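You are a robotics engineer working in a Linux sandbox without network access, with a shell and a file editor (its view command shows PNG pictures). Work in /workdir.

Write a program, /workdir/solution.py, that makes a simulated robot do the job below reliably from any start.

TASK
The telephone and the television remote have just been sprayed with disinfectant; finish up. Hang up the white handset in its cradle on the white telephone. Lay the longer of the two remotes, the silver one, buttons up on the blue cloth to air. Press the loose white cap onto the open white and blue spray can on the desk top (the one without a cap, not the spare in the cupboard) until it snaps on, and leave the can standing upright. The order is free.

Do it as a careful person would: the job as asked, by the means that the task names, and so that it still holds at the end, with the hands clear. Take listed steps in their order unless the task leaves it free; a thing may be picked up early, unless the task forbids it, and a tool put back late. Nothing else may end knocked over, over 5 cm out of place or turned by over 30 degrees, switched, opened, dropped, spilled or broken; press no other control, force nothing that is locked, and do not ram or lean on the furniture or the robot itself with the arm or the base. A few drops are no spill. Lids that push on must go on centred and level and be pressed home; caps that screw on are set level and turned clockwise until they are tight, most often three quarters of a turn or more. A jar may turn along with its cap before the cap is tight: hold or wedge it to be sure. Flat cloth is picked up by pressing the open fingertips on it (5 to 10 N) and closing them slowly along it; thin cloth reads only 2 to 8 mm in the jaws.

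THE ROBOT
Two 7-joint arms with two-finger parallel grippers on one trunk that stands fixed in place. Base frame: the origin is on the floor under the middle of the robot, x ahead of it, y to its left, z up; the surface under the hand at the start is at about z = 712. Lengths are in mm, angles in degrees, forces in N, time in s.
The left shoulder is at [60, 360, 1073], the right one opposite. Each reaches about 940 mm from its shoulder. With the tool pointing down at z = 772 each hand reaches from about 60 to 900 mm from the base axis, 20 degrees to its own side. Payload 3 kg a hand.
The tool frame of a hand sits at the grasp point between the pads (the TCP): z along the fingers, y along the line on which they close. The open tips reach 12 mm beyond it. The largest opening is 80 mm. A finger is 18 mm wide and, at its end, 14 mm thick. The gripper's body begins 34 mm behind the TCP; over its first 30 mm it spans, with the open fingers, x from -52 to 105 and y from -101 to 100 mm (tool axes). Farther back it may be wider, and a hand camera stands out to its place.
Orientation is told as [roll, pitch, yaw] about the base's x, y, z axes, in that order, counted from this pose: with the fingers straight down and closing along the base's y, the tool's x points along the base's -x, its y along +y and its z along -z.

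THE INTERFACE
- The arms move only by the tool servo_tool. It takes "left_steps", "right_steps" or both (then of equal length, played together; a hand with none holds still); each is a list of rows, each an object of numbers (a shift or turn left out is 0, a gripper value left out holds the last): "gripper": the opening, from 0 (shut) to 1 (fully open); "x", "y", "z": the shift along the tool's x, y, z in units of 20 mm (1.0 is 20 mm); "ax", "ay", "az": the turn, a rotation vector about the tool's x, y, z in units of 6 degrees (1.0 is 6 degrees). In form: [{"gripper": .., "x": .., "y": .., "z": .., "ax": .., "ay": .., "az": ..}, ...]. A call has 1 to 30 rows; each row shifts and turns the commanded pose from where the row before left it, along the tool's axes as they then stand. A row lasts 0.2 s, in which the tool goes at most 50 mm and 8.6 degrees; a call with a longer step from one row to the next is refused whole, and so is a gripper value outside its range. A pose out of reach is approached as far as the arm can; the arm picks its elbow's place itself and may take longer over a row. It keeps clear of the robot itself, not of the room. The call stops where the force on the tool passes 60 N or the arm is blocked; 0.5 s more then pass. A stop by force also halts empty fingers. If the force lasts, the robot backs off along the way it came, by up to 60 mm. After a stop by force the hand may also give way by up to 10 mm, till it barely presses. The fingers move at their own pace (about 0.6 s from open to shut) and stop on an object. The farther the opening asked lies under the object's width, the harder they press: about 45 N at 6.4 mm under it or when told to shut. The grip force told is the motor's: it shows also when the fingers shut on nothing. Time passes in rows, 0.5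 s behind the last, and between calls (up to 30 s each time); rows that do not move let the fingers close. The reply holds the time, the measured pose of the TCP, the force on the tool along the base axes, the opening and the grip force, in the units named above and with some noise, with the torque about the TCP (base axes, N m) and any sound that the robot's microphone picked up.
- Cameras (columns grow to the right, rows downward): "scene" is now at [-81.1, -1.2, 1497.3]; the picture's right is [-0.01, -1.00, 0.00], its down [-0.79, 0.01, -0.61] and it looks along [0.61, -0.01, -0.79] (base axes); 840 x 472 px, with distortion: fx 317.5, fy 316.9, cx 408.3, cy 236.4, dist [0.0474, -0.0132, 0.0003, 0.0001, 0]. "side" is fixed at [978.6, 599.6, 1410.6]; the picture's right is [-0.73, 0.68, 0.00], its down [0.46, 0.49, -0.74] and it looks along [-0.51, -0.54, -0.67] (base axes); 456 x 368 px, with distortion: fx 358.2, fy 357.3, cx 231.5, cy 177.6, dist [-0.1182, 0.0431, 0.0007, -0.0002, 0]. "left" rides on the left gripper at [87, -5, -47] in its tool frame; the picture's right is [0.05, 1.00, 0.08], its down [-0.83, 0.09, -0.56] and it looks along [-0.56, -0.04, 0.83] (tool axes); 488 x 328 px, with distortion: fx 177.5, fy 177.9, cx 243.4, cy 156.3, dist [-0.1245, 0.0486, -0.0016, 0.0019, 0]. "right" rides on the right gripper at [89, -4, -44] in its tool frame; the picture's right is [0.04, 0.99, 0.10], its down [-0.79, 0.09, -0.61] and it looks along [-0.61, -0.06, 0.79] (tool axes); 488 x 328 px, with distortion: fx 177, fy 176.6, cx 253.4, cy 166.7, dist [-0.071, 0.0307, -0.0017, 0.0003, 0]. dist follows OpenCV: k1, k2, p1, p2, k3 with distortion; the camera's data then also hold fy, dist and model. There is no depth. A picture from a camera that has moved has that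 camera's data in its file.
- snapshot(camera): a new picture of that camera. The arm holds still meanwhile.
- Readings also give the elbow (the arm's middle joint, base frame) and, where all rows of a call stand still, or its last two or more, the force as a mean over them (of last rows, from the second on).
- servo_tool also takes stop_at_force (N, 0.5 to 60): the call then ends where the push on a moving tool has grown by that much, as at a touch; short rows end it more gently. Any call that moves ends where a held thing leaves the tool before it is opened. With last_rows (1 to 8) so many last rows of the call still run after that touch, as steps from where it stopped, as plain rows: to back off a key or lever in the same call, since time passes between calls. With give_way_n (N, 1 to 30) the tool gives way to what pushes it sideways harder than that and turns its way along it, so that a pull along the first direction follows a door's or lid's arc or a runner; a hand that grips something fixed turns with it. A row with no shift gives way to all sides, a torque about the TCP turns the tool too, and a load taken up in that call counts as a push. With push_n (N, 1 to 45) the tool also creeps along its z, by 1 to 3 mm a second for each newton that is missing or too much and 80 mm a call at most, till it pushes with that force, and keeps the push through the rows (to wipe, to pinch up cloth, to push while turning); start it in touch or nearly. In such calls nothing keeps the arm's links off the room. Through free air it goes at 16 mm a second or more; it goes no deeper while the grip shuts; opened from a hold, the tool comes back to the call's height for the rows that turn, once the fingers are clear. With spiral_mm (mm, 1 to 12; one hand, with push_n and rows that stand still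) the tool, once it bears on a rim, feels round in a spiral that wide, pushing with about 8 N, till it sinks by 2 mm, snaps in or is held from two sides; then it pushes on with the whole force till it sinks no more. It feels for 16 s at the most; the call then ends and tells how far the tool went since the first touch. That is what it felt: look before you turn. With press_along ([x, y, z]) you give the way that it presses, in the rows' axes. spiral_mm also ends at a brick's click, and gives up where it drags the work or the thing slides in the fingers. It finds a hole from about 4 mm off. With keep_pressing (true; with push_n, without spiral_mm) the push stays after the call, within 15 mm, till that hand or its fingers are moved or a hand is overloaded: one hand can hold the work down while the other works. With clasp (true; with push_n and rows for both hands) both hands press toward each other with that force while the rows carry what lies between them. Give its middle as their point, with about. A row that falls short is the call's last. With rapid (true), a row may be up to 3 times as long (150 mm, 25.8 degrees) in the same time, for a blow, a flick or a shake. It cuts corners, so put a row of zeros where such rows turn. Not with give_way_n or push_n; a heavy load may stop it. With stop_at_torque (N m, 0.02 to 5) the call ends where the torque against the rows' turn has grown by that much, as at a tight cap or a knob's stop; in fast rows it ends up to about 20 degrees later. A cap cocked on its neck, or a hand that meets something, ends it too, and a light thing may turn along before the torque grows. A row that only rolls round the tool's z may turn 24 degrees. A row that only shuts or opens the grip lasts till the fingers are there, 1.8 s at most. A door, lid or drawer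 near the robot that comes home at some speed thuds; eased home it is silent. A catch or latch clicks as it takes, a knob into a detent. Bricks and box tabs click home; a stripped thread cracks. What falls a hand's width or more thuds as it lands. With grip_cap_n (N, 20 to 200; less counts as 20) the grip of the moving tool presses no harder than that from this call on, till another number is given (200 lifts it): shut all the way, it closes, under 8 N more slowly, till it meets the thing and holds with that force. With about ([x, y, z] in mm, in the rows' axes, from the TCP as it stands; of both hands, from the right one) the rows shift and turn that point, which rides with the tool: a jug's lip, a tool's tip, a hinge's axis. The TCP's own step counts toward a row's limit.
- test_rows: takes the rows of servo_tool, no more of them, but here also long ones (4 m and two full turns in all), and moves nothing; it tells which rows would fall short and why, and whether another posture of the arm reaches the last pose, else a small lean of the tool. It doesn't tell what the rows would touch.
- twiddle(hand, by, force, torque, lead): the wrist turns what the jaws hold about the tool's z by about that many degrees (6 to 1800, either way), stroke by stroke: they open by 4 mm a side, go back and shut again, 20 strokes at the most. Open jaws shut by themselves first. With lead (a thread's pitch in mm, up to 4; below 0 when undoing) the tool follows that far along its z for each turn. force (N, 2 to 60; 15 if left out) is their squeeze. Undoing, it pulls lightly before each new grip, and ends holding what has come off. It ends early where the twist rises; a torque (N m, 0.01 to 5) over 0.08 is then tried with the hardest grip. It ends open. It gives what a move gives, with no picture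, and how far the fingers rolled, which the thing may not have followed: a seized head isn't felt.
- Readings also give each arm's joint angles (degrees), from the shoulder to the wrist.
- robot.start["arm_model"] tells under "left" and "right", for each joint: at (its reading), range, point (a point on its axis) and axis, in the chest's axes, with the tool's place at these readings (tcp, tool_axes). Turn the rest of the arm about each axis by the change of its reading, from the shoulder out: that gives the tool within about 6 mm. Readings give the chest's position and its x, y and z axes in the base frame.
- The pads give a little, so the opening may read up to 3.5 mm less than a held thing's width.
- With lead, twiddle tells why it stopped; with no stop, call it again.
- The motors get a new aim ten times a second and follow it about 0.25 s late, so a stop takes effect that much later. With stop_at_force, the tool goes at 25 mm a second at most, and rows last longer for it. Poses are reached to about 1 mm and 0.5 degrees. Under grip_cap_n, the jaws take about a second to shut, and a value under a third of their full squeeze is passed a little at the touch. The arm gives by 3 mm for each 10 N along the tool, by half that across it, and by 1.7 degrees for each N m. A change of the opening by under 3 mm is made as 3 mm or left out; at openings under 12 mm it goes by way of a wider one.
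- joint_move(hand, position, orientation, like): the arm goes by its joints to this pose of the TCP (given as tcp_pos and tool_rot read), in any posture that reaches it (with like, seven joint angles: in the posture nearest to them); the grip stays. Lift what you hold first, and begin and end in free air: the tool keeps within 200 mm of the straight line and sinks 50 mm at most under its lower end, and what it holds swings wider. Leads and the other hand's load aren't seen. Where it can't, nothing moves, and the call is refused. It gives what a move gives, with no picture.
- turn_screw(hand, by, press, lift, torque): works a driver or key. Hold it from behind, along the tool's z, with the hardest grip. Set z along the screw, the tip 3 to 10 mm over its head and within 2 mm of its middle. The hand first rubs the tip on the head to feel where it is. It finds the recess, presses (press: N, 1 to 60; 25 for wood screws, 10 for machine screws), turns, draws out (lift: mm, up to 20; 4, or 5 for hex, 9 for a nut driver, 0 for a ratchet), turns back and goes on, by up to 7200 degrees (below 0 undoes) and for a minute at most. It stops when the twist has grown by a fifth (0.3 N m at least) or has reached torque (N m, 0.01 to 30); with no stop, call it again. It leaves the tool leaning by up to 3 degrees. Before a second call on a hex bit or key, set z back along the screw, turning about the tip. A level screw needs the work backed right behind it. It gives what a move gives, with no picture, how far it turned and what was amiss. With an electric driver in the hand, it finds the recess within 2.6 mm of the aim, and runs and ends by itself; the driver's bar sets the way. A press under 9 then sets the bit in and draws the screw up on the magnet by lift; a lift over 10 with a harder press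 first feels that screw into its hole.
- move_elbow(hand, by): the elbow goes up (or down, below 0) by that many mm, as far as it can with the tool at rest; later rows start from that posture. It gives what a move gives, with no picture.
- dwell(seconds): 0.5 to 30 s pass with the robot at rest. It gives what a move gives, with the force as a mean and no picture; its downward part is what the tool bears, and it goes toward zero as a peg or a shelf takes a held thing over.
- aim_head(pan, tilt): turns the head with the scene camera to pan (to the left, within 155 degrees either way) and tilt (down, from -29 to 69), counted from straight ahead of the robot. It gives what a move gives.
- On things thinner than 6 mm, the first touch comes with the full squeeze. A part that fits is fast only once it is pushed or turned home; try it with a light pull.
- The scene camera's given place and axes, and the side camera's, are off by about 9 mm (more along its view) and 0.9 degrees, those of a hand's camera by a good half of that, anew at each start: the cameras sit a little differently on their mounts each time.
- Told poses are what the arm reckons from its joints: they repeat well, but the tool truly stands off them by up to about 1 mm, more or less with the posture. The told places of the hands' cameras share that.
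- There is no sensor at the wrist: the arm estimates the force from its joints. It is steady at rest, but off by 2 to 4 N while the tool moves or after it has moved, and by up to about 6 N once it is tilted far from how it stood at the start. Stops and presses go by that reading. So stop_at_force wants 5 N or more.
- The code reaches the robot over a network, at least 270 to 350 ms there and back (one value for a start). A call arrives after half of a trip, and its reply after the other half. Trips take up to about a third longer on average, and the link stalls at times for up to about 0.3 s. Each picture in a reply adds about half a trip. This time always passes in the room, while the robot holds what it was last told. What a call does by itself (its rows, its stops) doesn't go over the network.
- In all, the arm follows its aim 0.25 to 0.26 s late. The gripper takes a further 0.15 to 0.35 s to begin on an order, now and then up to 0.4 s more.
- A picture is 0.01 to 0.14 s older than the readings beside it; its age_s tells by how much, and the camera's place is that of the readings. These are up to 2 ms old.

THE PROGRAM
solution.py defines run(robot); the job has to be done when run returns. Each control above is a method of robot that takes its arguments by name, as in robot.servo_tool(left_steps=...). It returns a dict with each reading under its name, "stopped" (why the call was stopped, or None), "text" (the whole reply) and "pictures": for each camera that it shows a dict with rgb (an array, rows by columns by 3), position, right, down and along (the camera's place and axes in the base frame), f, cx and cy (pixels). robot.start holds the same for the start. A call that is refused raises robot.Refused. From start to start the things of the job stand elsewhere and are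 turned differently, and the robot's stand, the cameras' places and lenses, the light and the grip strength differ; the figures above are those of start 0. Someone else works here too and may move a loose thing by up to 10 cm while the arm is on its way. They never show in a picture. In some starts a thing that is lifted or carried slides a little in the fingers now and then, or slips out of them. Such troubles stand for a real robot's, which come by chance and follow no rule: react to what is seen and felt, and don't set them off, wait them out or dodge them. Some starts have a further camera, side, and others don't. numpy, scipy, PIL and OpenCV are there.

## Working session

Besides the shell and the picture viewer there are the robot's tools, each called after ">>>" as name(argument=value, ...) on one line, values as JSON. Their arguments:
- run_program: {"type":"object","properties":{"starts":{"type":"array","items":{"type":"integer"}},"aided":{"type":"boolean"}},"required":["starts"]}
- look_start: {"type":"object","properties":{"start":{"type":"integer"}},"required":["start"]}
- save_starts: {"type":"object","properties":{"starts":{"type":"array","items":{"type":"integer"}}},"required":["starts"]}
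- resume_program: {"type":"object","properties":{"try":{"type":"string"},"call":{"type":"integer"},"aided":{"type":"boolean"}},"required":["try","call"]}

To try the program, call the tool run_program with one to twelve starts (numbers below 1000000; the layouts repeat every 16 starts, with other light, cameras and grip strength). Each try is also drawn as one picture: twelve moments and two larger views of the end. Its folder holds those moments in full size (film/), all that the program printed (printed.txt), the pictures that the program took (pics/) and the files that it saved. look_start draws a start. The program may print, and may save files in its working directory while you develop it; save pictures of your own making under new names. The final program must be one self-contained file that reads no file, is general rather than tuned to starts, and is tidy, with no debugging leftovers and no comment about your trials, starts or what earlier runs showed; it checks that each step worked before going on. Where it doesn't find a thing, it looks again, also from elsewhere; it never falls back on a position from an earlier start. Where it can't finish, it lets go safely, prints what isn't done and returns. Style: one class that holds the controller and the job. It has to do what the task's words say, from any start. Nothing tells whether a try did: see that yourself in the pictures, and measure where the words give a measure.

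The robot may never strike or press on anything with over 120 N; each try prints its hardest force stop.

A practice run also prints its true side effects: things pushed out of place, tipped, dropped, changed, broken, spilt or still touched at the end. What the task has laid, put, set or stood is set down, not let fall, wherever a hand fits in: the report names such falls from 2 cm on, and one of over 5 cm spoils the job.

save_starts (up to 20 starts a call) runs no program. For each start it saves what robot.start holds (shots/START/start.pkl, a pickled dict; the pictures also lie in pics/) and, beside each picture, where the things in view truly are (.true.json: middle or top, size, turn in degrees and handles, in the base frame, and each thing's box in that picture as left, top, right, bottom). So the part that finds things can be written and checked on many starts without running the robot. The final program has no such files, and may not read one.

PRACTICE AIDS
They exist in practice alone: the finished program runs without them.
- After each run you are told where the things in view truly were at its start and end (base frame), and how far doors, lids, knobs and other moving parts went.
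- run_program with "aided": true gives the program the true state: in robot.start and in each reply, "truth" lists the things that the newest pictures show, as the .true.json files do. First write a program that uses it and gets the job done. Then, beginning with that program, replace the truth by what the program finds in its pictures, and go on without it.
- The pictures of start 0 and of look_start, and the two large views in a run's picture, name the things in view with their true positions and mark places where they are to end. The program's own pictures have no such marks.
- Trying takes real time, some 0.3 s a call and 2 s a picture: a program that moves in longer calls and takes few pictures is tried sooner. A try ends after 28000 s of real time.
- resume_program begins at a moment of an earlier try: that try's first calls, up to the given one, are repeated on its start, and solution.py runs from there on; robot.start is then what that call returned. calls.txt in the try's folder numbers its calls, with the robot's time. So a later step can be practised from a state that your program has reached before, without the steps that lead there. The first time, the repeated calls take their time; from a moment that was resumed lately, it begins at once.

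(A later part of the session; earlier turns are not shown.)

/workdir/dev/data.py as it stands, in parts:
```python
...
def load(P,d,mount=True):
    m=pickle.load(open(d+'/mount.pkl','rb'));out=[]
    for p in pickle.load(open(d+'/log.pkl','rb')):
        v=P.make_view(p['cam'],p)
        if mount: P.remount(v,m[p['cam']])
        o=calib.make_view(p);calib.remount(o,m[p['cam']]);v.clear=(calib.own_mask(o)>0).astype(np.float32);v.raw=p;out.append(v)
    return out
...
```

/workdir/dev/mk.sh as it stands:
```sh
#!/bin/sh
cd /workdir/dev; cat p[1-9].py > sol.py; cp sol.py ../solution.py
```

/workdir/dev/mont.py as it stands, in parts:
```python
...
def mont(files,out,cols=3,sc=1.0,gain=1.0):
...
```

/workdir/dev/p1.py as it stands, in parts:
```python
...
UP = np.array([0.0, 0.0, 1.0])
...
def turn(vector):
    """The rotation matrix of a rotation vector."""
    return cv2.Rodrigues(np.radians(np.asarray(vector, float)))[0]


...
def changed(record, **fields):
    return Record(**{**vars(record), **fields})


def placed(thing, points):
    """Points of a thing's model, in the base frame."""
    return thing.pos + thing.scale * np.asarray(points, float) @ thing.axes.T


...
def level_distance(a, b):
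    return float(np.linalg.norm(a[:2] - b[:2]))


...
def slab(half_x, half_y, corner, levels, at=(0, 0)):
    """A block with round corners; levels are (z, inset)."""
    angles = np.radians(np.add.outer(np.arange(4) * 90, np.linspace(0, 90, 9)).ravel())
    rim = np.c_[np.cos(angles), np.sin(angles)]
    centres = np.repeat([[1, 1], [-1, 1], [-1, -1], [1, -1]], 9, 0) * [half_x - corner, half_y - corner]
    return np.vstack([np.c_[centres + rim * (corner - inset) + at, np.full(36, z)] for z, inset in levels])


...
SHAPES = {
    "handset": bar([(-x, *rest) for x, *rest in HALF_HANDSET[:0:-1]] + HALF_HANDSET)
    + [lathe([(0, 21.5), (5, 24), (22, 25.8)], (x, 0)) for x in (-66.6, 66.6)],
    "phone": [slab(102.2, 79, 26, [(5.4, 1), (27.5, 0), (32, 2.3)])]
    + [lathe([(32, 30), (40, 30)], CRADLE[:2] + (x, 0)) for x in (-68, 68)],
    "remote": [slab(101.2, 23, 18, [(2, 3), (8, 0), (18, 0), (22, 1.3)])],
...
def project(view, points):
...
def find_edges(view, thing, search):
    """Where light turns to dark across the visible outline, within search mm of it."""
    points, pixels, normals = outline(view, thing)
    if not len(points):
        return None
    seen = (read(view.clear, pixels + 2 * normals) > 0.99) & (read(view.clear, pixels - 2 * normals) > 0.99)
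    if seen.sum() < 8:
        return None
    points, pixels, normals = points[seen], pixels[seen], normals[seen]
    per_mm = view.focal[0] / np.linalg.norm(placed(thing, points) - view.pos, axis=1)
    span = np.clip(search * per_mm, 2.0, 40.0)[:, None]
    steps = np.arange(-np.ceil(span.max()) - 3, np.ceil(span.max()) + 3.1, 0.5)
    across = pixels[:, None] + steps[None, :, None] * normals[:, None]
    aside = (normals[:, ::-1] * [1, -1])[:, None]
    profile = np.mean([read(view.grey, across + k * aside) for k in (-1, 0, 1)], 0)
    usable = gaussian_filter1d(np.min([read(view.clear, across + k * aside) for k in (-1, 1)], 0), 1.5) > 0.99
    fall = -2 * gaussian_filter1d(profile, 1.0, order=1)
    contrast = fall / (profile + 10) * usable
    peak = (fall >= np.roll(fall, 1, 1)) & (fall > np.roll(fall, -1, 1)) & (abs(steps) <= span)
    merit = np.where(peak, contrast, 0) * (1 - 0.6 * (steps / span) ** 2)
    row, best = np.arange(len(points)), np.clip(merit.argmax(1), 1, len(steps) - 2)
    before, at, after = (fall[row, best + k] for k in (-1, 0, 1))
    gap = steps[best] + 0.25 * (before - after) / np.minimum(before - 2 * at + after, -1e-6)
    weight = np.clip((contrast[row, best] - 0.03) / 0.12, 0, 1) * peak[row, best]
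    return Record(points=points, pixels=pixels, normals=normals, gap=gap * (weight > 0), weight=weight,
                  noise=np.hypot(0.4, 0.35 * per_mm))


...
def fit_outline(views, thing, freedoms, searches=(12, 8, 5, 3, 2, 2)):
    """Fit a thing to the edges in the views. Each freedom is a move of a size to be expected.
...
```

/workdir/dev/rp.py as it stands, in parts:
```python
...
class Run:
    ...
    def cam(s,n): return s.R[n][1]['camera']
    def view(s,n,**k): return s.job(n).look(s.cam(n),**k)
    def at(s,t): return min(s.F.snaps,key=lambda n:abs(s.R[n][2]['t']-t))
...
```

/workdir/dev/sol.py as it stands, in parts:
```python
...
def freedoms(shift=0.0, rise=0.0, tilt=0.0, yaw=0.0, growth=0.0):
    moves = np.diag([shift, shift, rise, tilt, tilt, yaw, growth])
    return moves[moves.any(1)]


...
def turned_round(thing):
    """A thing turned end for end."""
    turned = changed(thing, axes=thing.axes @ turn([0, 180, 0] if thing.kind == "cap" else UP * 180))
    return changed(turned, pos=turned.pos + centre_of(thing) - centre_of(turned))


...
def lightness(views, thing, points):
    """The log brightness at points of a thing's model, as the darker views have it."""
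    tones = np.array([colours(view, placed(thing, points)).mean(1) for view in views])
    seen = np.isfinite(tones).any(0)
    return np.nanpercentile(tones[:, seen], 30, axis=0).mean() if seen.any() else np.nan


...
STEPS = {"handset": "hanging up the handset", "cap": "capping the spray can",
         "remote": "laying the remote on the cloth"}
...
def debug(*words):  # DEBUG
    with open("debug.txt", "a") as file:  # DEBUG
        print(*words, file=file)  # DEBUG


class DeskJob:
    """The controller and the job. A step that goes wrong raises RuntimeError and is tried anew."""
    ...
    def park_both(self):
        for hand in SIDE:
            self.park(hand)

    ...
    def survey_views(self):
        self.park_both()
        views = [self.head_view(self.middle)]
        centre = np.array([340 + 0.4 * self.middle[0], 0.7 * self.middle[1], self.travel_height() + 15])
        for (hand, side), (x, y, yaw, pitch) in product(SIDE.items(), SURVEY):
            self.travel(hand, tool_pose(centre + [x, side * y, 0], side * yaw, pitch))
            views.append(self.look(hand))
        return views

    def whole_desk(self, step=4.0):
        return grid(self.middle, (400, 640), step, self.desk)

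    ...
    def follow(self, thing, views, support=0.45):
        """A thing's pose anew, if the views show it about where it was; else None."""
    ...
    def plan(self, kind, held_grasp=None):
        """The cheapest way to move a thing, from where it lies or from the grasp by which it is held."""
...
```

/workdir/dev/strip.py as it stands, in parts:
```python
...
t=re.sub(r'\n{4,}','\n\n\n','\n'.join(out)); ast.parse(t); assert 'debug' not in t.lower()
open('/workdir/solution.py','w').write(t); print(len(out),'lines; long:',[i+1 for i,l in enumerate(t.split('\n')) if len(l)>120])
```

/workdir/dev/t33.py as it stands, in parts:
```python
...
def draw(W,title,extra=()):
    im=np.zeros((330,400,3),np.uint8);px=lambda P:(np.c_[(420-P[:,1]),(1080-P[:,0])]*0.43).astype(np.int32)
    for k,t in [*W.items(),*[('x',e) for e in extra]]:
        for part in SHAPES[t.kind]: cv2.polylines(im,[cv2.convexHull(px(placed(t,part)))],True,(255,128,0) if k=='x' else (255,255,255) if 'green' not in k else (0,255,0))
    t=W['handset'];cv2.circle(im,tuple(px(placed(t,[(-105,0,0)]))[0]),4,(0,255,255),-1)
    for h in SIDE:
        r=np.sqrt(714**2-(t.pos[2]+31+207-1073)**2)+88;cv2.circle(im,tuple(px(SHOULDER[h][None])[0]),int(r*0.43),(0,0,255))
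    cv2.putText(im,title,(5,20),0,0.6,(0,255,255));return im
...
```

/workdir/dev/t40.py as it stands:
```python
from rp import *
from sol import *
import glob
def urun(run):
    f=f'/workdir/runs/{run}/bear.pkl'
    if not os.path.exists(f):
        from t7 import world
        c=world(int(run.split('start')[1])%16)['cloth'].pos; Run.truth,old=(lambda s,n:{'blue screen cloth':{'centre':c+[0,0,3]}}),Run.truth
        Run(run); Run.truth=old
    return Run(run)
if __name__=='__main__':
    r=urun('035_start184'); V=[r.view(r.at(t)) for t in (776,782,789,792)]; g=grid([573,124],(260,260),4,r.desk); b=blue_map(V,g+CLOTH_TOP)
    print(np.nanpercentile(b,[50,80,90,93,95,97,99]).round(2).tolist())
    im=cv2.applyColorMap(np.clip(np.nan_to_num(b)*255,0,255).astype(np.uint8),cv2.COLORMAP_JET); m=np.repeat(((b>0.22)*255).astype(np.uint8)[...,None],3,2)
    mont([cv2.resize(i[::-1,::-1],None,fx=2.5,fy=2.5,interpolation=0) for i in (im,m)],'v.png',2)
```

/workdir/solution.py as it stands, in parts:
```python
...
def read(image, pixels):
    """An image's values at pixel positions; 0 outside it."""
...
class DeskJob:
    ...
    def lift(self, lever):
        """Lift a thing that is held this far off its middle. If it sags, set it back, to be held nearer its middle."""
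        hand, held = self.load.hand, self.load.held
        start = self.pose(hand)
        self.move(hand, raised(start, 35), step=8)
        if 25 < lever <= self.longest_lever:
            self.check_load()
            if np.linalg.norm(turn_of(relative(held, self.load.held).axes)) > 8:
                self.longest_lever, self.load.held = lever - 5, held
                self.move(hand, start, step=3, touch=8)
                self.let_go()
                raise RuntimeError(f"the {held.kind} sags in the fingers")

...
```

>>> resume_program(try="041_start232", call=203)

```text
start 232: the program ran to its end; ended at 925 s after 202 calls; force stops 0; side effects: tv remote lies mostly off the cloth; picture: runs/044_start232/film.png
truly, at the start (base frame, mm): telephone handset middle [840.0, -147.0, 826.0], turned 166.0 degrees; telephone cradle top [897.0, 290.0, 838.0], turned -91.0 degrees; television remote middle [548.0, -255.0, 814.0], turned -159.0 degrees; blue screen cloth middle [573.0, 124.0, 806.0], its own corners [[659.0, 208.0, 806.0], [494.0, 210.0, 805.0], [492.0, 46.0, 805.0], [655.0, 44.0, 805.0]], 100% lying open; disinfectant spray can middle [725.0, -180.0, 892.0], turned -172.0 degrees; disinfectant spray button middle [725.0, -180.0, 993.0], slid to -0.0 (shut 0.0, open 3.0); green fogger cap middle [651.0, -47.0, 944.0], turned -114.0 degrees; television remote channel down button middle [500.0, -260.0, 828.0], slid to -0.0 (shut 0.0, open 2.0); television remote number three button middle [523.0, -248.0, 828.0], slid to -0.0 (shut 0.0, open 2.0); television remote channel up button middle [481.0, -267.0, 828.0], slid to -0.0 (shut 0.0, open 2.0); television remote number six button middle [542.0, -241.0, 828.0], slid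 to -0.0 (shut 0.0, open 2.0); television remote mute button middle [456.0, -275.0, 828.0], slid to -0.0 (shut 0.0, open 2.0); television remote volume down button middle [508.0, -282.0, 828.0], slid to -0.0 (shut 0.0, open 2.0); television remote number five button middle [548.0, -255.0, 828.0], slid to -0.0 (shut 0.0, open 2.0); television remote volume up button middle [489.0, -289.0, 828.0], slid to -0.0 (shut 0.0, open 2.0); television remote number nine button middle [562.0, -233.0, 828.0], slid to -0.0 (shut 0.0, open 2.0)
truly, at the end (base frame, mm): telephone handset middle [895.0, 290.0, 862.0], turned -91.0 degrees; telephone cradle top [897.0, 290.0, 838.0], turned -91.0 degrees; television remote middle [548.0, -255.0, 814.0], turned -159.0 degrees; blue screen cloth middle [573.0, 124.0, 805.0], its own corners [[659.0, 206.0, 806.0], [494.0, 209.0, 805.0], [492.0, 46.0, 805.0], [655.0, 44.0, 805.0]], 99% lying open; disinfectant spray can middle [715.0, -197.0, 892.0], turned -173.0 degrees; black cleaner cap middle [623.0, -534.0, 980.0], turned 174.0 degrees; black screen cleaner can middle [623.0, -534.0, 884.0], turned 174.0 degrees; keyboard tick key middle [363.0, -709.0, 730.0], slid to -0.0 (shut 0.0, open 4.0); keyboard tab key middle [343.0, -712.0, 729.0], slid to -0.0 (shut 0.0, open 4.0); keyboard esc key middle [390.0, -710.0, 732.0], slid to -0.0 (shut 0.0, open 4.0); keyboard caps key middle [322.0, -714.0, 727.0], slid to -0.0 (shut 0.0, open 4.0); keyboard one key middle [362.0, -729.0, 730.0], slid to -0.0 (shut 0.0, open 4.0); keyboard shift key middle [301.0, -718.0, 726.0], slid to -0.0 (shut 0.0, open 4.0); keyboard control key middle [282.0, -706.0, 724.0], slid to -0.0 (shut 0.0, open 4.0); keyboard q key middle [341.0, -738.0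, 729.0], slid to -0.0 (shut 0.0, open 4.0); keyboard a key middle [320.0, -742.0, 727.0], slid to -0.0 (shut 0.0, open 4.0)
truly, parts that move: disinfectant spray button slides from 0 (shut) to 3 (open) mm: -0 at the start, -0 to -0 on the way, -0 at the end; television remote channel down button slides from 0 (shut) to 2 (open) mm: -0 at the start, -0 to -0 on the way, -0 at the end; television remote number three button slides from 0 (shut) to 2 (open) mm: -0 at the start, -0 to -0 on the way, -0 at the end; television remote channel up button slides from 0 (shut) to 2 (open) mm: -0 at the start, -0 to -0 on the way, -0 at the end; television remote number six button slides from 0 (shut) to 2 (open) mm: -0 at the start, -0 to -0 on the way, -0 at the end; television remote mute button slides from 0 (shut) to 2 (open) mm: -0 at the start, -0 to -0 on the way, -0 at the end; television remote volume down button slides from 0 (shut) to 2 (open) mm: -0 at the start, -0 to -0 on the way, -0 at the end; television remote number five button slides from 0 (shut) to 2 (open) mm: -0 at the start, -0 to -0 on the way, -0 at the end
Trouble: the handset sags in the fingers
All done.
```

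```bash
cd /workdir && d=$(ls -d runs/044*); sed 's/  */ /g; s/\[ /[/g' $d/debug.txt | grep -v "^find\|^follow" | cut -c1-160
```

```text
bearings 801.1 1.134 {'green can': [646.0, -48.0, 801.0], 'can': [714.0, -197.0, 802.0], 'black can 0': [626.0, -532.0, 801.0]}
plan handset - left set cost 14 at [-43. 0. 35.] 48 [-80. 0. 0.] [-1. 0. 0.] to [898. 290. 837.] -1 0 phone 651 710
in place? 591.2 handset [-151. -260. -35.7] 0.0 set() None
take handset 47.1 47.5 23.2 [-0.4 0.4 0. ]
load 625.8 [10.3 0.5 11.5] [-0.1 14. 0.8] 0.86 0.68
TROUBLE 641.2 the handset sags in the fingers
in place? 697.1 handset [-142.9 -253. -26.2] 6.1 set() None
plan handset - left slid cost 33 at [-17. 0. 35.] 43 [-85. 6. -1.] [-25. 0. 0.] to [785. 67. 801.] -25 0 None 687 678
in place? 703.9 handset [-142.9 -253. -26.2] 6.1 set() None
missed left 722.3 [-1.5 -3.3 2.7] [0. 0.5 0.1] [739. 57. 1076.]
take handset 42.6 43.2 23.1 [0.5 -0.4 -0.2]
dragged [0. -0.7 4.5] [-0.9, 0.2, 2.2]
in place? 787.8 handset [-116.6 -229.1 -36.1] 0.0 set() None
plan handset - left set cost 14 at [14. 0. 40.] 43 [-200. 32. 0.] [-181. 32. 0.] to [898. 290. 837.] -1 0 phone 619 674
in place? 797.1 handset [-116.6 -229.1 -36.1] 0.0 set() None
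take handset 42.6 43.2 23.0 [-0.2 0.3 -0.4]
carry 844.9 150 [0.2, -1.1, 0.0]
run-up (-150, 60, 0) 219 [0.2, -0.2, -0.5]
load 849.5 [0.6 1.3 4.7] [0. 3.8 0.1] 0.76 0.76
load 857.9 [0.1 -0.2 -0. ] [0. 0.2 0. ] 0.82 0.82
load 869.2 [1. 0.2 3.5] [0. 3.1 -0.1] 0.81 0.81
load 874.4 [-0.1 -0.1 0.2] [0. -0.1 -0.1] 0.72 0.72
heard 881.8 click
touch 881.8 handset True [0.5 -0.6 -1.3] [0.4, 0.0, -0.1]
put 883.2 handset [0.6 -0.5 -1.5] [0.4, -0.3, 4.9]
eased [911. 289.7 881.1] [0.9, -0.6, 2.7]
in place? 916.5 handset [-1.3 -0.6 0.5] 0.0 {'handset'} None
```

```bash
cd /workdir && python - <<'EOF'
s=open('solution.py').read()
s=s.replace('if 25 < lever <= self.longest_lever:','self.longest_lever = 38\n        if False:')
open('solution.py','w').write(s)
EOF
```

```text
(no output)
```

>>> resume_program(try="041_start232", call=203)

```text
start 232: the program ran to its end; ended at 984 s after 229 calls; force stops 0; side effects: tv remote lies mostly off the cloth; picture: runs/045_start232/film.png
truly, at the start (base frame, mm): telephone handset middle [840.0, -147.0, 826.0], turned 166.0 degrees; telephone cradle top [897.0, 290.0, 838.0], turned -91.0 degrees; television remote middle [548.0, -255.0, 814.0], turned -159.0 degrees; blue screen cloth middle [573.0, 124.0, 806.0], its own corners [[659.0, 208.0, 806.0], [494.0, 210.0, 805.0], [492.0, 46.0, 805.0], [655.0, 44.0, 805.0]], 100% lying open; disinfectant spray can middle [725.0, -180.0, 892.0], turned -172.0 degrees; disinfectant spray button middle [725.0, -180.0, 993.0], slid to -0.0 (shut 0.0, open 3.0); green fogger cap middle [651.0, -47.0, 944.0], turned -114.0 degrees; television remote channel down button middle [500.0, -260.0, 828.0], slid to -0.0 (shut 0.0, open 2.0); television remote number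 three button middle [523.0, -248.0, 828.0], slid to -0.0 (shut 0.0, open 2.0); television remote channel up button middle [481.0, -267.0, 828.0], slid to -0.0 (shut 0.0, open 2.0); television remote number six button middle [542.0, -241.0, 828.0], slid to -0.0 (shut 0.0, open 2.0); television remote mute button middle [456.0, -275.0, 828.0], slid to -0.0 (shut 0.0, open 2.0); television remote volume down button middle [508.0, -282.0, 828.0], slid to -0.0 (shut 0.0, open 2.0); television remote number five button middle [548.0, -255.0, 828.0], slid to -0.0 (shut 0.0, open 2.0); television remote volume up button middle [489.0, -289.0, 828.0], slid to -0.0 (shut 0.0, open 2.0); television remote number nine button middle [562.0, -233.0, 828.0], slid to -0.0 (shut 0.0, open 2.0)
truly, at the end (base frame, mm): telephone handset middle [897.0, 290.0, 862.0], turned -91.0 degrees; telephone cradle top [898.0, 290.0, 838.0], turned -91.0 degrees; television remote middle [548.0, -255.0, 814.0], turned -159.0 degrees; blue screen cloth middle [570.0, 123.0, 806.0], its own corners [[655.0, 201.0, 806.0], [494.0, 209.0, 805.0], [490.0, 46.0, 805.0], [653.0, 47.0, 805.0]], 96% lying open; disinfectant spray can middle [715.0, -197.0, 892.0], turned -173.0 degrees; black cleaner cap middle [623.0, -534.0, 980.0], turned 174.0 degrees; black screen cleaner can middle [623.0, -534.0, 884.0], turned 174.0 degrees; keyboard tick key middle [363.0, -709.0, 730.0], slid to -0.0 (shut 0.0, open 4.0); keyboard tab key middle [343.0, -712.0, 729.0], slid to -0.0 (shut 0.0, open 4.0); keyboard esc key middle [390.0, -710.0, 732.0], slid to -0.0 (shut 0.0, open 4.0); keyboard caps key middle [322.0, -714.0, 727.0], slid to -0.0 (shut 0.0, open 4.0); keyboard one key middle [362.0, -729.0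, 730.0], slid to -0.0 (shut 0.0, open 4.0); keyboard shift key middle [301.0, -718.0, 726.0], slid to -0.0 (shut 0.0, open 4.0); keyboard control key middle [282.0, -706.0, 724.0], slid to -0.0 (shut 0.0, open 4.0); keyboard q key middle [341.0, -738.0, 729.0], slid to -0.0 (shut 0.0, open 4.0); keyboard a key middle [320.0, -742.0, 727.0], slid to -0.0 (shut 0.0, open 4.0)
truly, parts that move: disinfectant spray button slides from 0 (shut) to 3 (open) mm: -0 at the start, -0 to -0 on the way, -0 at the end; television remote channel down button slides from 0 (shut) to 2 (open) mm: -0 at the start, -0 to -0 on the way, -0 at the end; television remote number three button slides from 0 (shut) to 2 (open) mm: -0 at the start, -0 to -0 on the way, -0 at the end; television remote channel up button slides from 0 (shut) to 2 (open) mm: -0 at the start, -0 to -0 on the way, -0 at the end; television remote number six button slides from 0 (shut) to 2 (open) mm: -0 at the start, -0 to -0 on the way, -0 at the end; television remote mute button slides from 0 (shut) to 2 (open) mm: -0 at the start, -0 to -0 on the way, -0 at the end; television remote volume down button slides from 0 (shut) to 2 (open) mm: -0 at the start, -0 to -0 on the way, -0 at the end; television remote number five button slides from 0 (shut) to 2 (open) mm: -0 at the start, -0 to -0 on the way, -0 at the end
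Trouble: the handset has swung round in the fingers
All done.
```

```bash
cd /workdir && sh dev/mk.sh; d=$(ls -d runs/045*); sed 's/  */ /g; s/\[ /[/g' $d/debug.txt | grep -v "^find\|^follow" | cut -c1-160
```

```text
bearings 800.8 1.134 {'green can': [646.0, -48.0, 801.0], 'can': [714.0, -197.0, 802.0], 'black can 0': [626.0, -532.0, 801.0]}
plan handset - left set cost 14 at [-43. 0. 35.] 48 [-80. 0. 0.] [-1. 0. 0.] to [898. 290. 836.] -1 0 phone 651 710
in place? 589.5 handset [-151.1 -259.8 -35.6] 0.0 set() None
take handset 47.1 47.5 23.2 [-0.4 -0.4 0.3]
heard 632.1 click
missed left 633.7 [0.5 -2.5 -6.7] [0.6 -0.3 0.7] [855. 291. 951.]
carry 636.1 150 [-9.2, -4.1, 9.9]
missed left 640.6 [0. -1.3 6. ] [-1.3 0.1 -1. ] [686. 362. 1019.]
run-up (-150, 60, 0) 218 [-0.1, 0.6, -1.2]
load 643.0 [14.4 0.3 5.1] [0. 10.1 -0.3] 0.33 0.02
TROUBLE 643.0 the handset has swung round in the fingers
carry 654.4 288 [-1.1, 0.1, -1.3]
load 654.4 [20.9 0.8 16.1] [-0. 15.4 0. ] 0.44 0.04
load 666.5 [-0.2 0.4 0.1] [-0. -0.1 -0.5] 0.4 0.4
load 671.8 [14.1 0.2 1.5] [0. 8.5 -0.2] 0.68 0.29
touch 679.6 handset True [1.1 -0.4 1.5] [-1.0, -0.2, 2.6]
put 681.1 handset [0.7 -0.1 1.3] [-1.5, 0.7, 5.5]
missed left 708.7 [3. 0.3 -2.9] [-0.1 -0.2 -0.4] [765. 52. 1090.]
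in place? 752.4 handset [-151.1 -259. -34.8] 0.0 set() None
plan handset - left slid cost 43 at [-17. 0. 35.] 43 [-81. 0. 0.] [-21. 0. 0.] to [807. 61. 801.] -21 0 None 665 700
in place? 759.2 handset [-151.1 -259. -34.8] 0.0 set() None
missed left 778.6 [-1.2 -3.7 2.4] [0.2 -0. -0. ] [744. 47. 1075.]
take handset 42.9 43.2 22.7 [-0. 0.1 0.2]
dragged [0.9 0. -0.6] [-0.6, 1.8, 3.4]
in place? 844.8 handset [-91.5 -228.7 -36.3] 0.0 set() None
plan handset - left set cost 9 at [-17. 0. 35.] 43 [-200. 18. 0.] [-181. 18. 0.] to [898. 290. 837.] -1 0 phone 643 677
in place? 854.1 handset [-91.5 -228.7 -36.3] 0.0 set() None
take handset 42.9 43.2 23.1 [0.5 -0.6 0.2]
carry 902.4 150 [-0.7, -0.6, -0.5]
run-up (-150, 60, 0) 218 [1.1, -0.2, -0.8]
load 907.0 [-1.5 0.6 1. ] [-0. 0.9 0.5] 0.68 0.68
load 915.8 [-1.3 0.2 -1. ] [0. -0.9 -0.3] 0.75 0.75
load 927.6 [-0.7 0.1 0.1] [-0. -0.2 -0.1] 0.81 0.81
load 932.9 [0.1 -0.4 -0.1] [-0. 0.1 0.1] 0.67 0.67
heard 940.8 click
touch 940.8 handset True [0.7 0.1 -0.8] [-0.2, 0.1, 0.7]
put 942.2 handset [0.9 0.1 -0.9] [0.7, 0.0, 4.4]
eased [884.2 290.3 872.3] [0.7, -0.4, 4.2]
in place? 975.7 handset [0.7 -0.4 0.7] 0.0 {'handset'} None
```

```bash
cd /workdir/dev && python - <<'EOF'
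import glob,re,numpy as np,collections
P=collections.defaultdict(list)
for f in sorted(glob.glob('/workdir/runs/0[1-4]*/debug.txt')):
    run=f.split('/')[3]; s=int(run.split('start')[1]); L=open(f).read().split('\n')
    if not any(l.startswith('bearings') for l in L): continue
    for k in ('handset','cap','remote','phone','dome','cloth'):
        for l in L:
            if l.startswith('take '+k): break
            m=re.match(r'follow [\d.]+ '+k+r' \[([^\]]*)\]',l)
            if m: P[s%16,k].append((run,np.array(m.group(1).split(),float)[:2])); break
n=0
for key,v in sorted(P.items()):
    med=np.median([p for _,p in v],0); n+=len(v)
    for run,p in v:
        if np.linalg.norm(p-med)>8: print(key,run,(p-med).round(),len(v))
print(n)
EOF
```

```text
(2, 'handset') 035_start162 [1. 8.] 4
(2, 'handset') 039_start226 [-18. -10.] 4
(3, 'handset') 014_start3 [ 0. -9.] 7
(3, 'handset') 016_start3 [ 0. -9.] 7
(3, 'handset') 039_start227 [14.  8.] 7
(3, 'handset') 043_start243 [41.  8.] 7
(4, 'phone') 033_start4 [ 0. 12.] 6
(8, 'dome') 041_start232 [-10. -16.] 10
(8, 'handset') 044_start232 [-92. 179.] 14
(8, 'handset') 045_start232 [-92. 179.] 14
(14, 'phone') 015_start14 [ 2. 12.] 3
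319
```

```bash
cd /workdir/dev && cat > t56.py <<'EOF'
# approach views: what does follow() do when the thing has been moved?
from t40 import *
import re,warnings; warnings.simplefilter('ignore')
from multiprocessing import Pool
def cases(run):
    L=open(f'/workdir/runs/{run}/debug.txt').read().split('\n'); out=[]; r=None
    for i,l in enumerate(L):
        if l.startswith('take '):
            k=l.split()[1]
            for m in L[i-3:i]:
                g=re.match(r'follow ([\d.]+) '+k+r' \[([^\]]*)\] \[[^\]]*\] (\S+) lean (\S+) (\S+)',m)
                if g and float(g[4])<4:
                    r=r or urun(run); n=r.at(float(g[1])+0.3)
                    if r.cam(n)!='scene': out.append((run,k,r.view(n),Record(kind=k,pos=np.array(g[2].split(),float),axes=turn(UP*float(g[3])),scale=r.scale,sure=True),r.desk))
    return out
if __name__=='__main__':
    runs=[f.split('/')[3] for f in sorted(glob.glob('/workdir/runs/0[34]*/replies.pkl')) if int(f.split('/')[3][:3]) in (33,35,36,39,43)]
    with Pool(2) as p: C=sum(p.map(cases,runs),[])
    pickle.dump(C,open('/tmp/appr.pkl','wb')); print(len(C))
EOF
python t56.py; cat > t57.py <<'EOF'
from t40 import *
import warnings; warnings.simplefilter('ignore')
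from multiprocessing import Pool
C=pickle.load(open('/tmp/appr.pkl','rb'))
def one(i):
    run,k,v,t,desk=C[i]; j=DeskJob(Record(start={'t':0})); j.desk,j.scale=desk,t.scale; rng=np.random.default_rng(i); out=[]
    for d in (0,15,30,45,60,90):
        a=rng.uniform(0,360) if rng.random()<0.5 else rng.choice([0,180])+rng.normal()*8
        g=changed(t,pos=t.pos+t.axes@turn(UP*a)@[d,0,0]); seen=fit_outline([v],g,freedoms(1),(2,)).seen
        f=j.follow(g,[v],0); out.append((d,seen,level_distance(f.pos,t.pos) if f else 999,f.support if f else 0))
    return out
with Pool(2) as p: R=np.array(p.map(one,range(len(C))))
for k in STEPS:
    A=R[[c[1]==k for c in C]]; print(k,len(A),'true',np.percentile(A[:,0,3],[0,2,5,10,25,50]).round(2).tolist())
    W=A[:,1:].reshape(-1,4); W=W[W[:,2]>6]; print('  wrong',len(W),'unseen',(W[:,1]<=30).sum(),{th:int((W[:,3]>th).sum()) for th in (0.3,0.4,0.5,0.55,0.6,0.7,0.8)})
EOF
time python t57.py
```

```text
288
handset 123 true [0.36, 0.51, 0.6, 0.73, 0.92, 0.98]
  wrong 429 unseen 0 {0.3: 11, 0.4: 1, 0.5: 0, 0.55: 0, 0.6: 0, 0.7: 0, 0.8: 0}
cap 87 true [0.65, 0.69, 0.78, 0.96, 1.0, 1.0]
  wrong 352 unseen 1 {0.3: 1, 0.4: 0, 0.5: 0, 0.55: 0, 0.6: 0, 0.7: 0, 0.8: 0}
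remote 78 true [0.38, 0.4, 0.42, 0.46, 0.58, 0.66]
  wrong 341 unseen 0 {0.3: 166, 0.4: 80, 0.5: 29, 0.55: 22, 0.6: 6, 0.7: 0, 0.8: 0}
real	0m32.039s
user	1m0.003s
sys	0m0.564s
```

```bash
cd /workdir/dev && cat > t58.py <<'EOF'
from t40 import *
C=[c for c in pickle.load(open('/tmp/appr.pkl','rb')) if c[1]=='remote']
F=sorted([(fit_outline([c[2]],c[3],freedoms(2,0,0,1.5),(4,3,2,2)),c) for c in C],key=lambda p:p[0].support)
ims=[]
for f,c in F[:24:3]:
    i=draw(c[2],f,None,380,2); cv2.putText(i,f'{c[0]} {f.support:.2f}',(5,15),0,0.5,(0,255,255),1); ims.append(i)
mont(ims,'v.png',4)
EOF
python t58.py
```

```text
(no output)
```

View /workdir/dev/v.png

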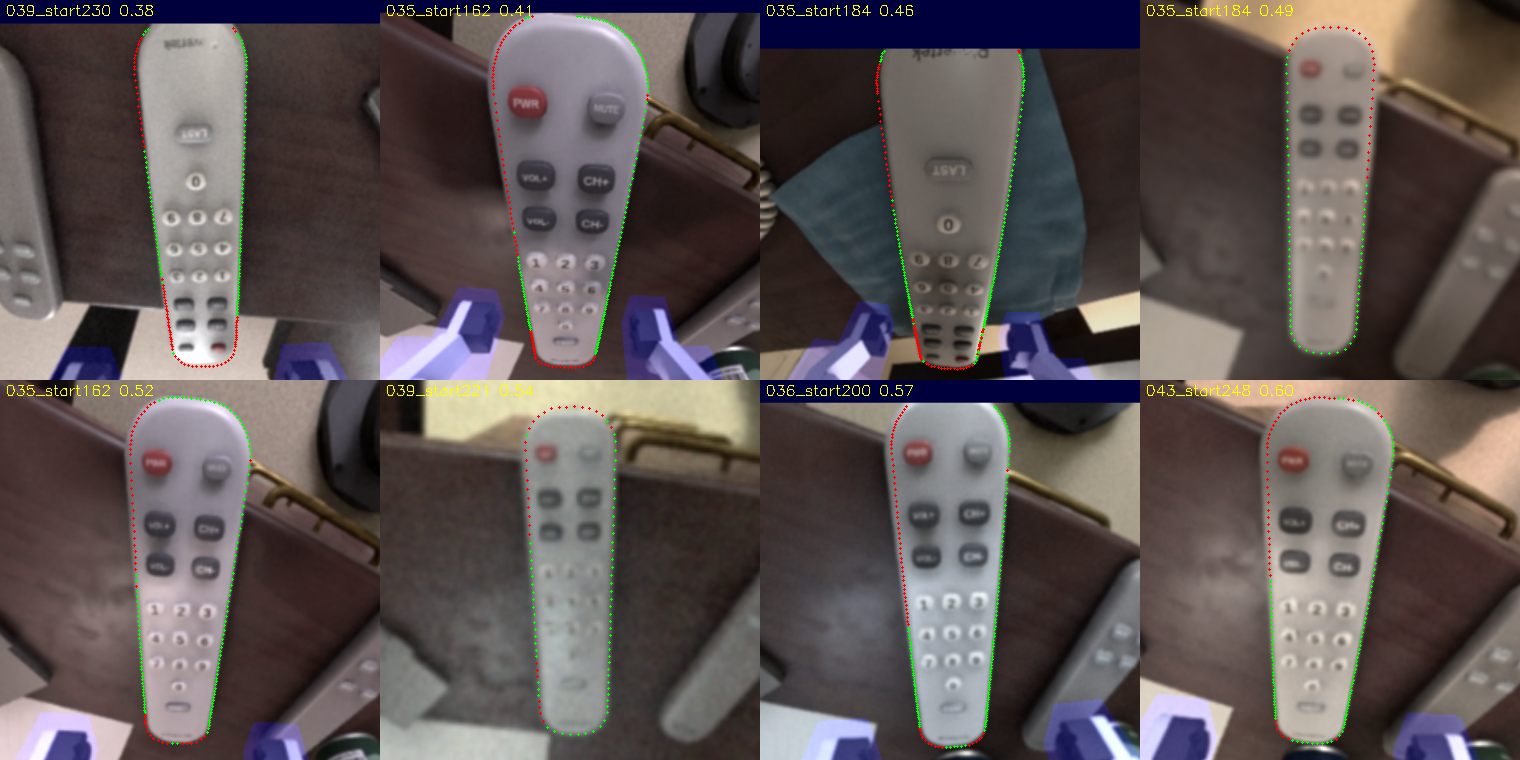

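```bash
cd /workdir/dev && cat > t59.py <<'EOF'
from t40 import *
import warnings; warnings.simplefilter('ignore')
from multiprocessing import Pool
C=[c for c in pickle.load(open('/tmp/appr.pkl','rb')) if c[1]=='remote']
def contrast(views, remote):
    keys = [(x, y, 23) for x in (41, 59) for y in (-10.5, 10.5)]
    face = [(x, 0, 22) for x in (50, 68, 72, 90)]
    return np.nanmax([-1]+[lightness(views, way, face) - lightness(views, way, keys) for way in (remote, turned_round(remote))])
def one(i):
    run,k,v,t,desk=C[i]; j=DeskJob(Record(start={'t':0})); j.desk,j.scale=desk,t.scale; rng=np.random.default_rng(i); out=[]
    for d in (0,15,30,45,60,90):
        a=rng.uniform(0,360) if rng.random()<0.5 else rng.choice([0,180])+rng.normal()*8
        g=changed(t,pos=t.pos+t.axes@turn(UP*a)@[d,0,0])
        f=j.follow(g,[v],0); out.append((d,contrast([v],f) if f else -1,level_distance(f.pos,t.pos) if f else 999,f.support if f else 0))
    return out
for half,inset in ((23,1.3),(23.6,1.3),(24,1.3),(24.4,1.3)):
    SHAPES['remote']=[slab(101.2, half, 18, [(2, 3), (8, 0), (18, 0), (22, inset)])]
    with Pool(2) as p: A=np.array(p.map(one,range(len(C))))
    print(half,'true support',np.percentile(A[:,0,3],[0,5,25,50]).round(2).tolist(),'contrast',np.percentile(A[:,0,1],[0,2,5,10,25,50]).round(2).tolist())
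    W=A[:,1:].reshape(-1,4); W=W[(W[:,2]>6)&(W[:,3]>0.3)]; print('  wrong',len(W),{th:(int((W[:,1]>th).sum()),int(W[W[:,1]>th,2].max(initial=0))) for th in (0.15,0.2,0.25,0.3,0.35)}, np.sort(W[W[:,1]>0.15,2]).round()[-12:])
EOF
time python t59.py; grep -h "^take remote" ../runs/04[13]*/debug.txt ../runs/039*/debug.txt | head -12
```

```text
23 true support [0.38, 0.42, 0.58, 0.66] contrast [0.17, 0.21, 0.25, 0.27, 0.34, 0.42]
  wrong 147 {0.15: (53, 95), 0.2: (42, 95), 0.25: (33, 95), 0.3: (24, 95), 0.35: (20, 95)} [54. 55. 60. 60. 60. 60. 64. 84. 89. 90. 95. 96.]
23.6 true support [0.34, 0.42, 0.54, 0.68] contrast [0.16, 0.19, 0.22, 0.27, 0.35, 0.43]
  wrong 137 {0.15: (44, 95), 0.2: (32, 95), 0.25: (25, 95), 0.3: (17, 95), 0.35: (14, 95)} [46. 53. 54. 57. 60. 60. 60. 60. 61. 64. 90. 95.]
24 true support [0.3, 0.37, 0.51, 0.66] contrast [0.09, 0.15, 0.22, 0.26, 0.34, 0.41]
  wrong 127 {0.15: (36, 95), 0.2: (30, 95), 0.25: (24, 95), 0.3: (17, 95), 0.35: (13, 95)} [46. 46. 46. 53. 54. 60. 60. 60. 60. 64. 90. 95.]
24.4 true support [0.27, 0.32, 0.47, 0.6] contrast [0.12, 0.15, 0.2, 0.21, 0.29, 0.38]
  wrong 109 {0.15: (34, 95), 0.2: (27, 95), 0.25: (21, 95), 0.3: (18, 95), 0.35: (11, 63)} [51. 53. 54. 59. 59. 59. 59. 60. 61. 62. 64. 96.]
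take remote 53.1 52.7 23.1 [-0.   0.  -0.6]
take remote 52.8 52.6 23.2 [ 0.2  0.4 -0.1]
take remote 46.9 47.0 62.0 [-0.2 -0.4  0.5]
take remote 51.2 51.0 61.3 [-0.3 -0.2  0.5]
take remote 50.9 51.0 62.2 [-0.8  0.2  0.2]
take remote 51.8 51.0 62.0 [-0.4 -0.2 -0.3]
take remote 46.0 45.7 31.5 [-0.3 -0.2  0.3]
take remote 51.4 51.1 35.7 [ 0.1  0.6 -0.1]
take remote 53.3 52.6 24.2 [-0.2  0.9  0.2]
take remote 52.5 52.8 55.0 [-0.6  0.1 -0.2]
take remote 52.5 52.6 41.9 [-0.2 -0.1 -0.3]
take remote 45.8 45.8 53.2 [ 0.2  0.2 -0.2]
real	0m21.176s
user	0m40.016s
sys	0m0.619s
```

```bash
cd /workdir/dev && cat > t60.py <<'EOF'
from t40 import *
import warnings; warnings.simplefilter('ignore')
from multiprocessing import Pool
C=[c for c in pickle.load(open('/tmp/appr.pkl','rb')) if c[1]=='remote']
def one(i):
    run,k,v,t,desk=C[i]; rng=np.random.default_rng(i); out=[]
    for d in (0,15,30,45,60,90):
        a=rng.uniform(0,360) if rng.random()<0.5 else rng.choice([0,180])+rng.normal()*8
        g=changed(t,pos=t.pos+t.axes@turn(UP*a)@[d,0,0])
        f=fit_outline([v],g,freedoms(2,0,0,1.5),(4,3,2,2))
        l=max((fit_outline([v],changed(g,pos=placed(g,[x,0,0])),freedoms(6,0,0,3),(12,8,8,5,5,3,2,2)) for x in range(-90,91,15)),key=lambda f:f.support)
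        out.append((level_distance(f.pos,t.pos),f.support,level_distance(l.pos,t.pos),l.support))
    return out
with Pool(2) as p: A=np.array(p.map(one,range(len(C))))
for m in (0.04,0.07,0.1):
    use=(A[...,1]<0.7)&(A[...,3]>A[...,1]+m); E=np.where(use,A[...,2],A[...,0]); S=np.where(use,A[...,3],A[...,1])
    print(m,'unmoved errors',np.sort(E[:,0])[-4:].round(),'moved, accepted wrong',np.sort(E[:,1:][(S[:,1:]>0.3)&(E[:,1:]>6)]).round().astype(int).tolist())
EOF
time python t60.py
```

```text
0.04 unmoved errors [63. 64. 64. 71.] moved, accepted wrong [13, 15, 22, 46, 46, 46, 48, 51, 51, 51, 52, 52, 52, 52, 52, 52, 52, 52, 53, 53, 53, 53, 54, 55, 55, 55, 63, 63, 64, 64, 64, 64, 64, 64, 68, 71, 71, 72, 74, 93, 94, 96, 134, 139, 153, 154, 158, 182]
0.07 unmoved errors [53. 54. 63. 64.] moved, accepted wrong [13, 15, 22, 46, 46, 46, 48, 51, 51, 51, 52, 52, 52, 52, 52, 52, 52, 52, 53, 53, 53, 53, 54, 55, 55, 55, 63, 63, 64, 64, 64, 64, 64, 64, 68, 71, 71, 72, 74, 90, 93, 94, 96, 134, 139, 153, 154, 158, 182]
0.1 unmoved errors [53. 54. 63. 64.] moved, accepted wrong [13, 15, 16, 22, 46, 46, 48, 51, 51, 51, 52, 52, 52, 52, 52, 52, 52, 52, 53, 53, 53, 53, 54, 55, 55, 55, 62, 63, 63, 64, 64, 64, 64, 64, 64, 68, 71, 71, 72, 74, 90, 93, 94, 96, 134, 139, 153, 154, 158, 182]
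real	0m39.473s
user	1m15.651s
sys	0m0.457s
```

```bash
cd /workdir/dev && cat > t59.py <<'EOF'
from t40 import *
import warnings; warnings.simplefilter('ignore')
from multiprocessing import Pool
C=[c for c in pickle.load(open('/tmp/appr.pkl','rb')) if c[1]=='remote']
def contrast(views, remote):
    return np.nanmax([-1]+[np.min([lightness(views, way, [(x, 0, 22)]) - lightness(views, way, [(x + d, y, 23) for d in (-3, 3)])
        for x in (41, 59) for y in (-10.5, 10.5)]) for way in (remote, turned_round(remote))])
def one(i):
    run,k,v,t,desk=C[i]; j=DeskJob(Record(start={'t':0})); j.desk,j.scale=desk,t.scale; rng=np.random.default_rng(i); out=[]
    for d in (0,15,30,45,60,90):
        a=rng.uniform(0,360) if rng.random()<0.5 else rng.choice([0,180])+rng.normal()*8
        g=changed(t,pos=t.pos+t.axes@turn(UP*a)@[d,0,0])
        f=j.follow(g,[v],0); out.append((d,contrast([v],f) if f else -1,level_distance(f.pos,t.pos) if f else 999,f.support if f else 0))
    return out
with Pool(2) as p: A=np.array(p.map(one,range(len(C))))
print('contrast',np.percentile(A[:,0,1],[0,2,5,10,25,50]).round(2).tolist())
W=A[:,1:].reshape(-1,4); W=W[(W[:,2]>6)&(W[:,3]>0.3)]; print('  wrong',len(W),{th:(int((W[:,1]>th).sum()),int(W[W[:,1]>th,2].max(initial=0))) for th in (0.05,0.1,0.15,0.2,0.25)})
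ims=[]
for run,k,v,t,desk in C[::6]:
    g=np.stack(np.meshgrid(np.arange(-110,110,0.5),np.arange(-30,30,0.5),[22.5],indexing='ij'),-1)[:,:,0]
    i=np.clip(read(v.rgb,project(v,placed(t,g)))[...,::-1]*1.3,0,255).astype(np.uint8).copy()
    for x,y in product((41,59,-41,-59),(-10.5,10.5)): cv2.circle(i,(int(2*(y+30)),int(2*(x+110))),1,(0,0,255),-1)
    ims.append(i)
mont(ims,'v.png',13)
EOF
time python t59.py
```

```text
contrast [-0.22, -0.03, 0.03, 0.17, 0.31, 0.39]
  wrong 147 {0.05: (36, 95), 0.1: (25, 95), 0.15: (15, 95), 0.2: (10, 95), 0.25: (6, 95)}
real	0m6.395s
user	0m11.260s
sys	0m0.492s
```

View /workdir/dev/v.png

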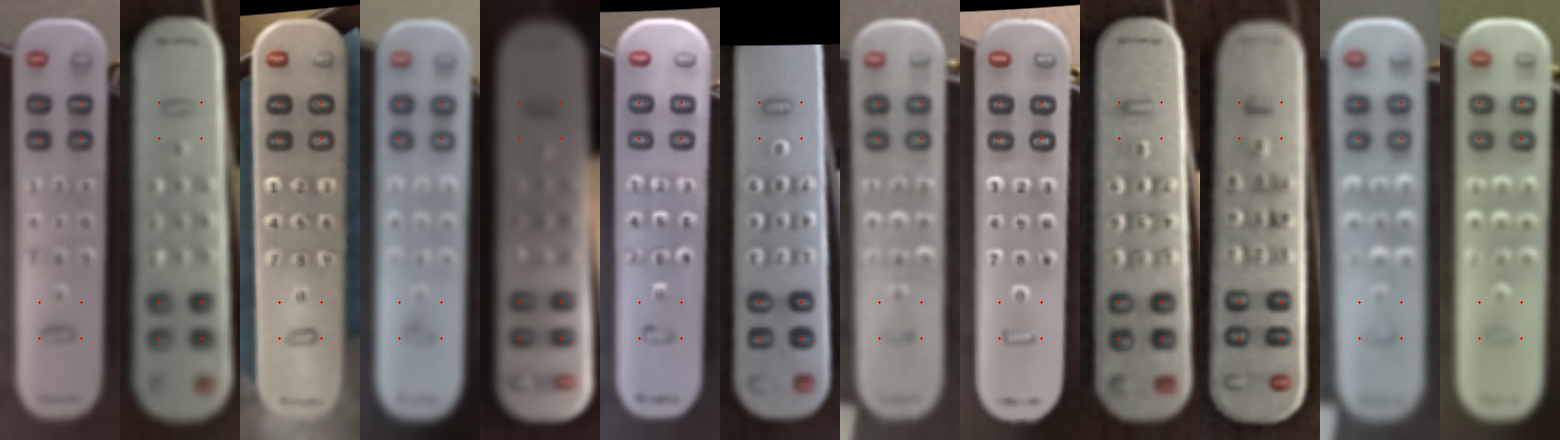

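```bash
cd /workdir && sh dev/mk.sh && python - <<'EOF'
s=open('dev/sol.py').read()
a='''        self.park_both()
        way = self.plan(kind)
'''
assert s.count(a)==1
s=s.replace(a,'''        self.park_both()
        self.count = getattr(self, "count", {}); n = self.count[kind] = self.count.get(kind, 0) + 1
        if n <= 2:
            who = kind if n == 1 else base
            rng = np.random.default_rng(int(self.now["t"] * 10))
            shift = turn(UP * rng.uniform(90, 270)) @ [rng.uniform(25, 90), 0, 0]
            self.things[who] = changed(self.things[who], pos=self.things[who].pos + shift)
            print("believed place shifted:", who, shift.round())
        way = self.plan(kind)
''')
open('solution.py','w').write(s)
EOF
```

```text
(no output)
```

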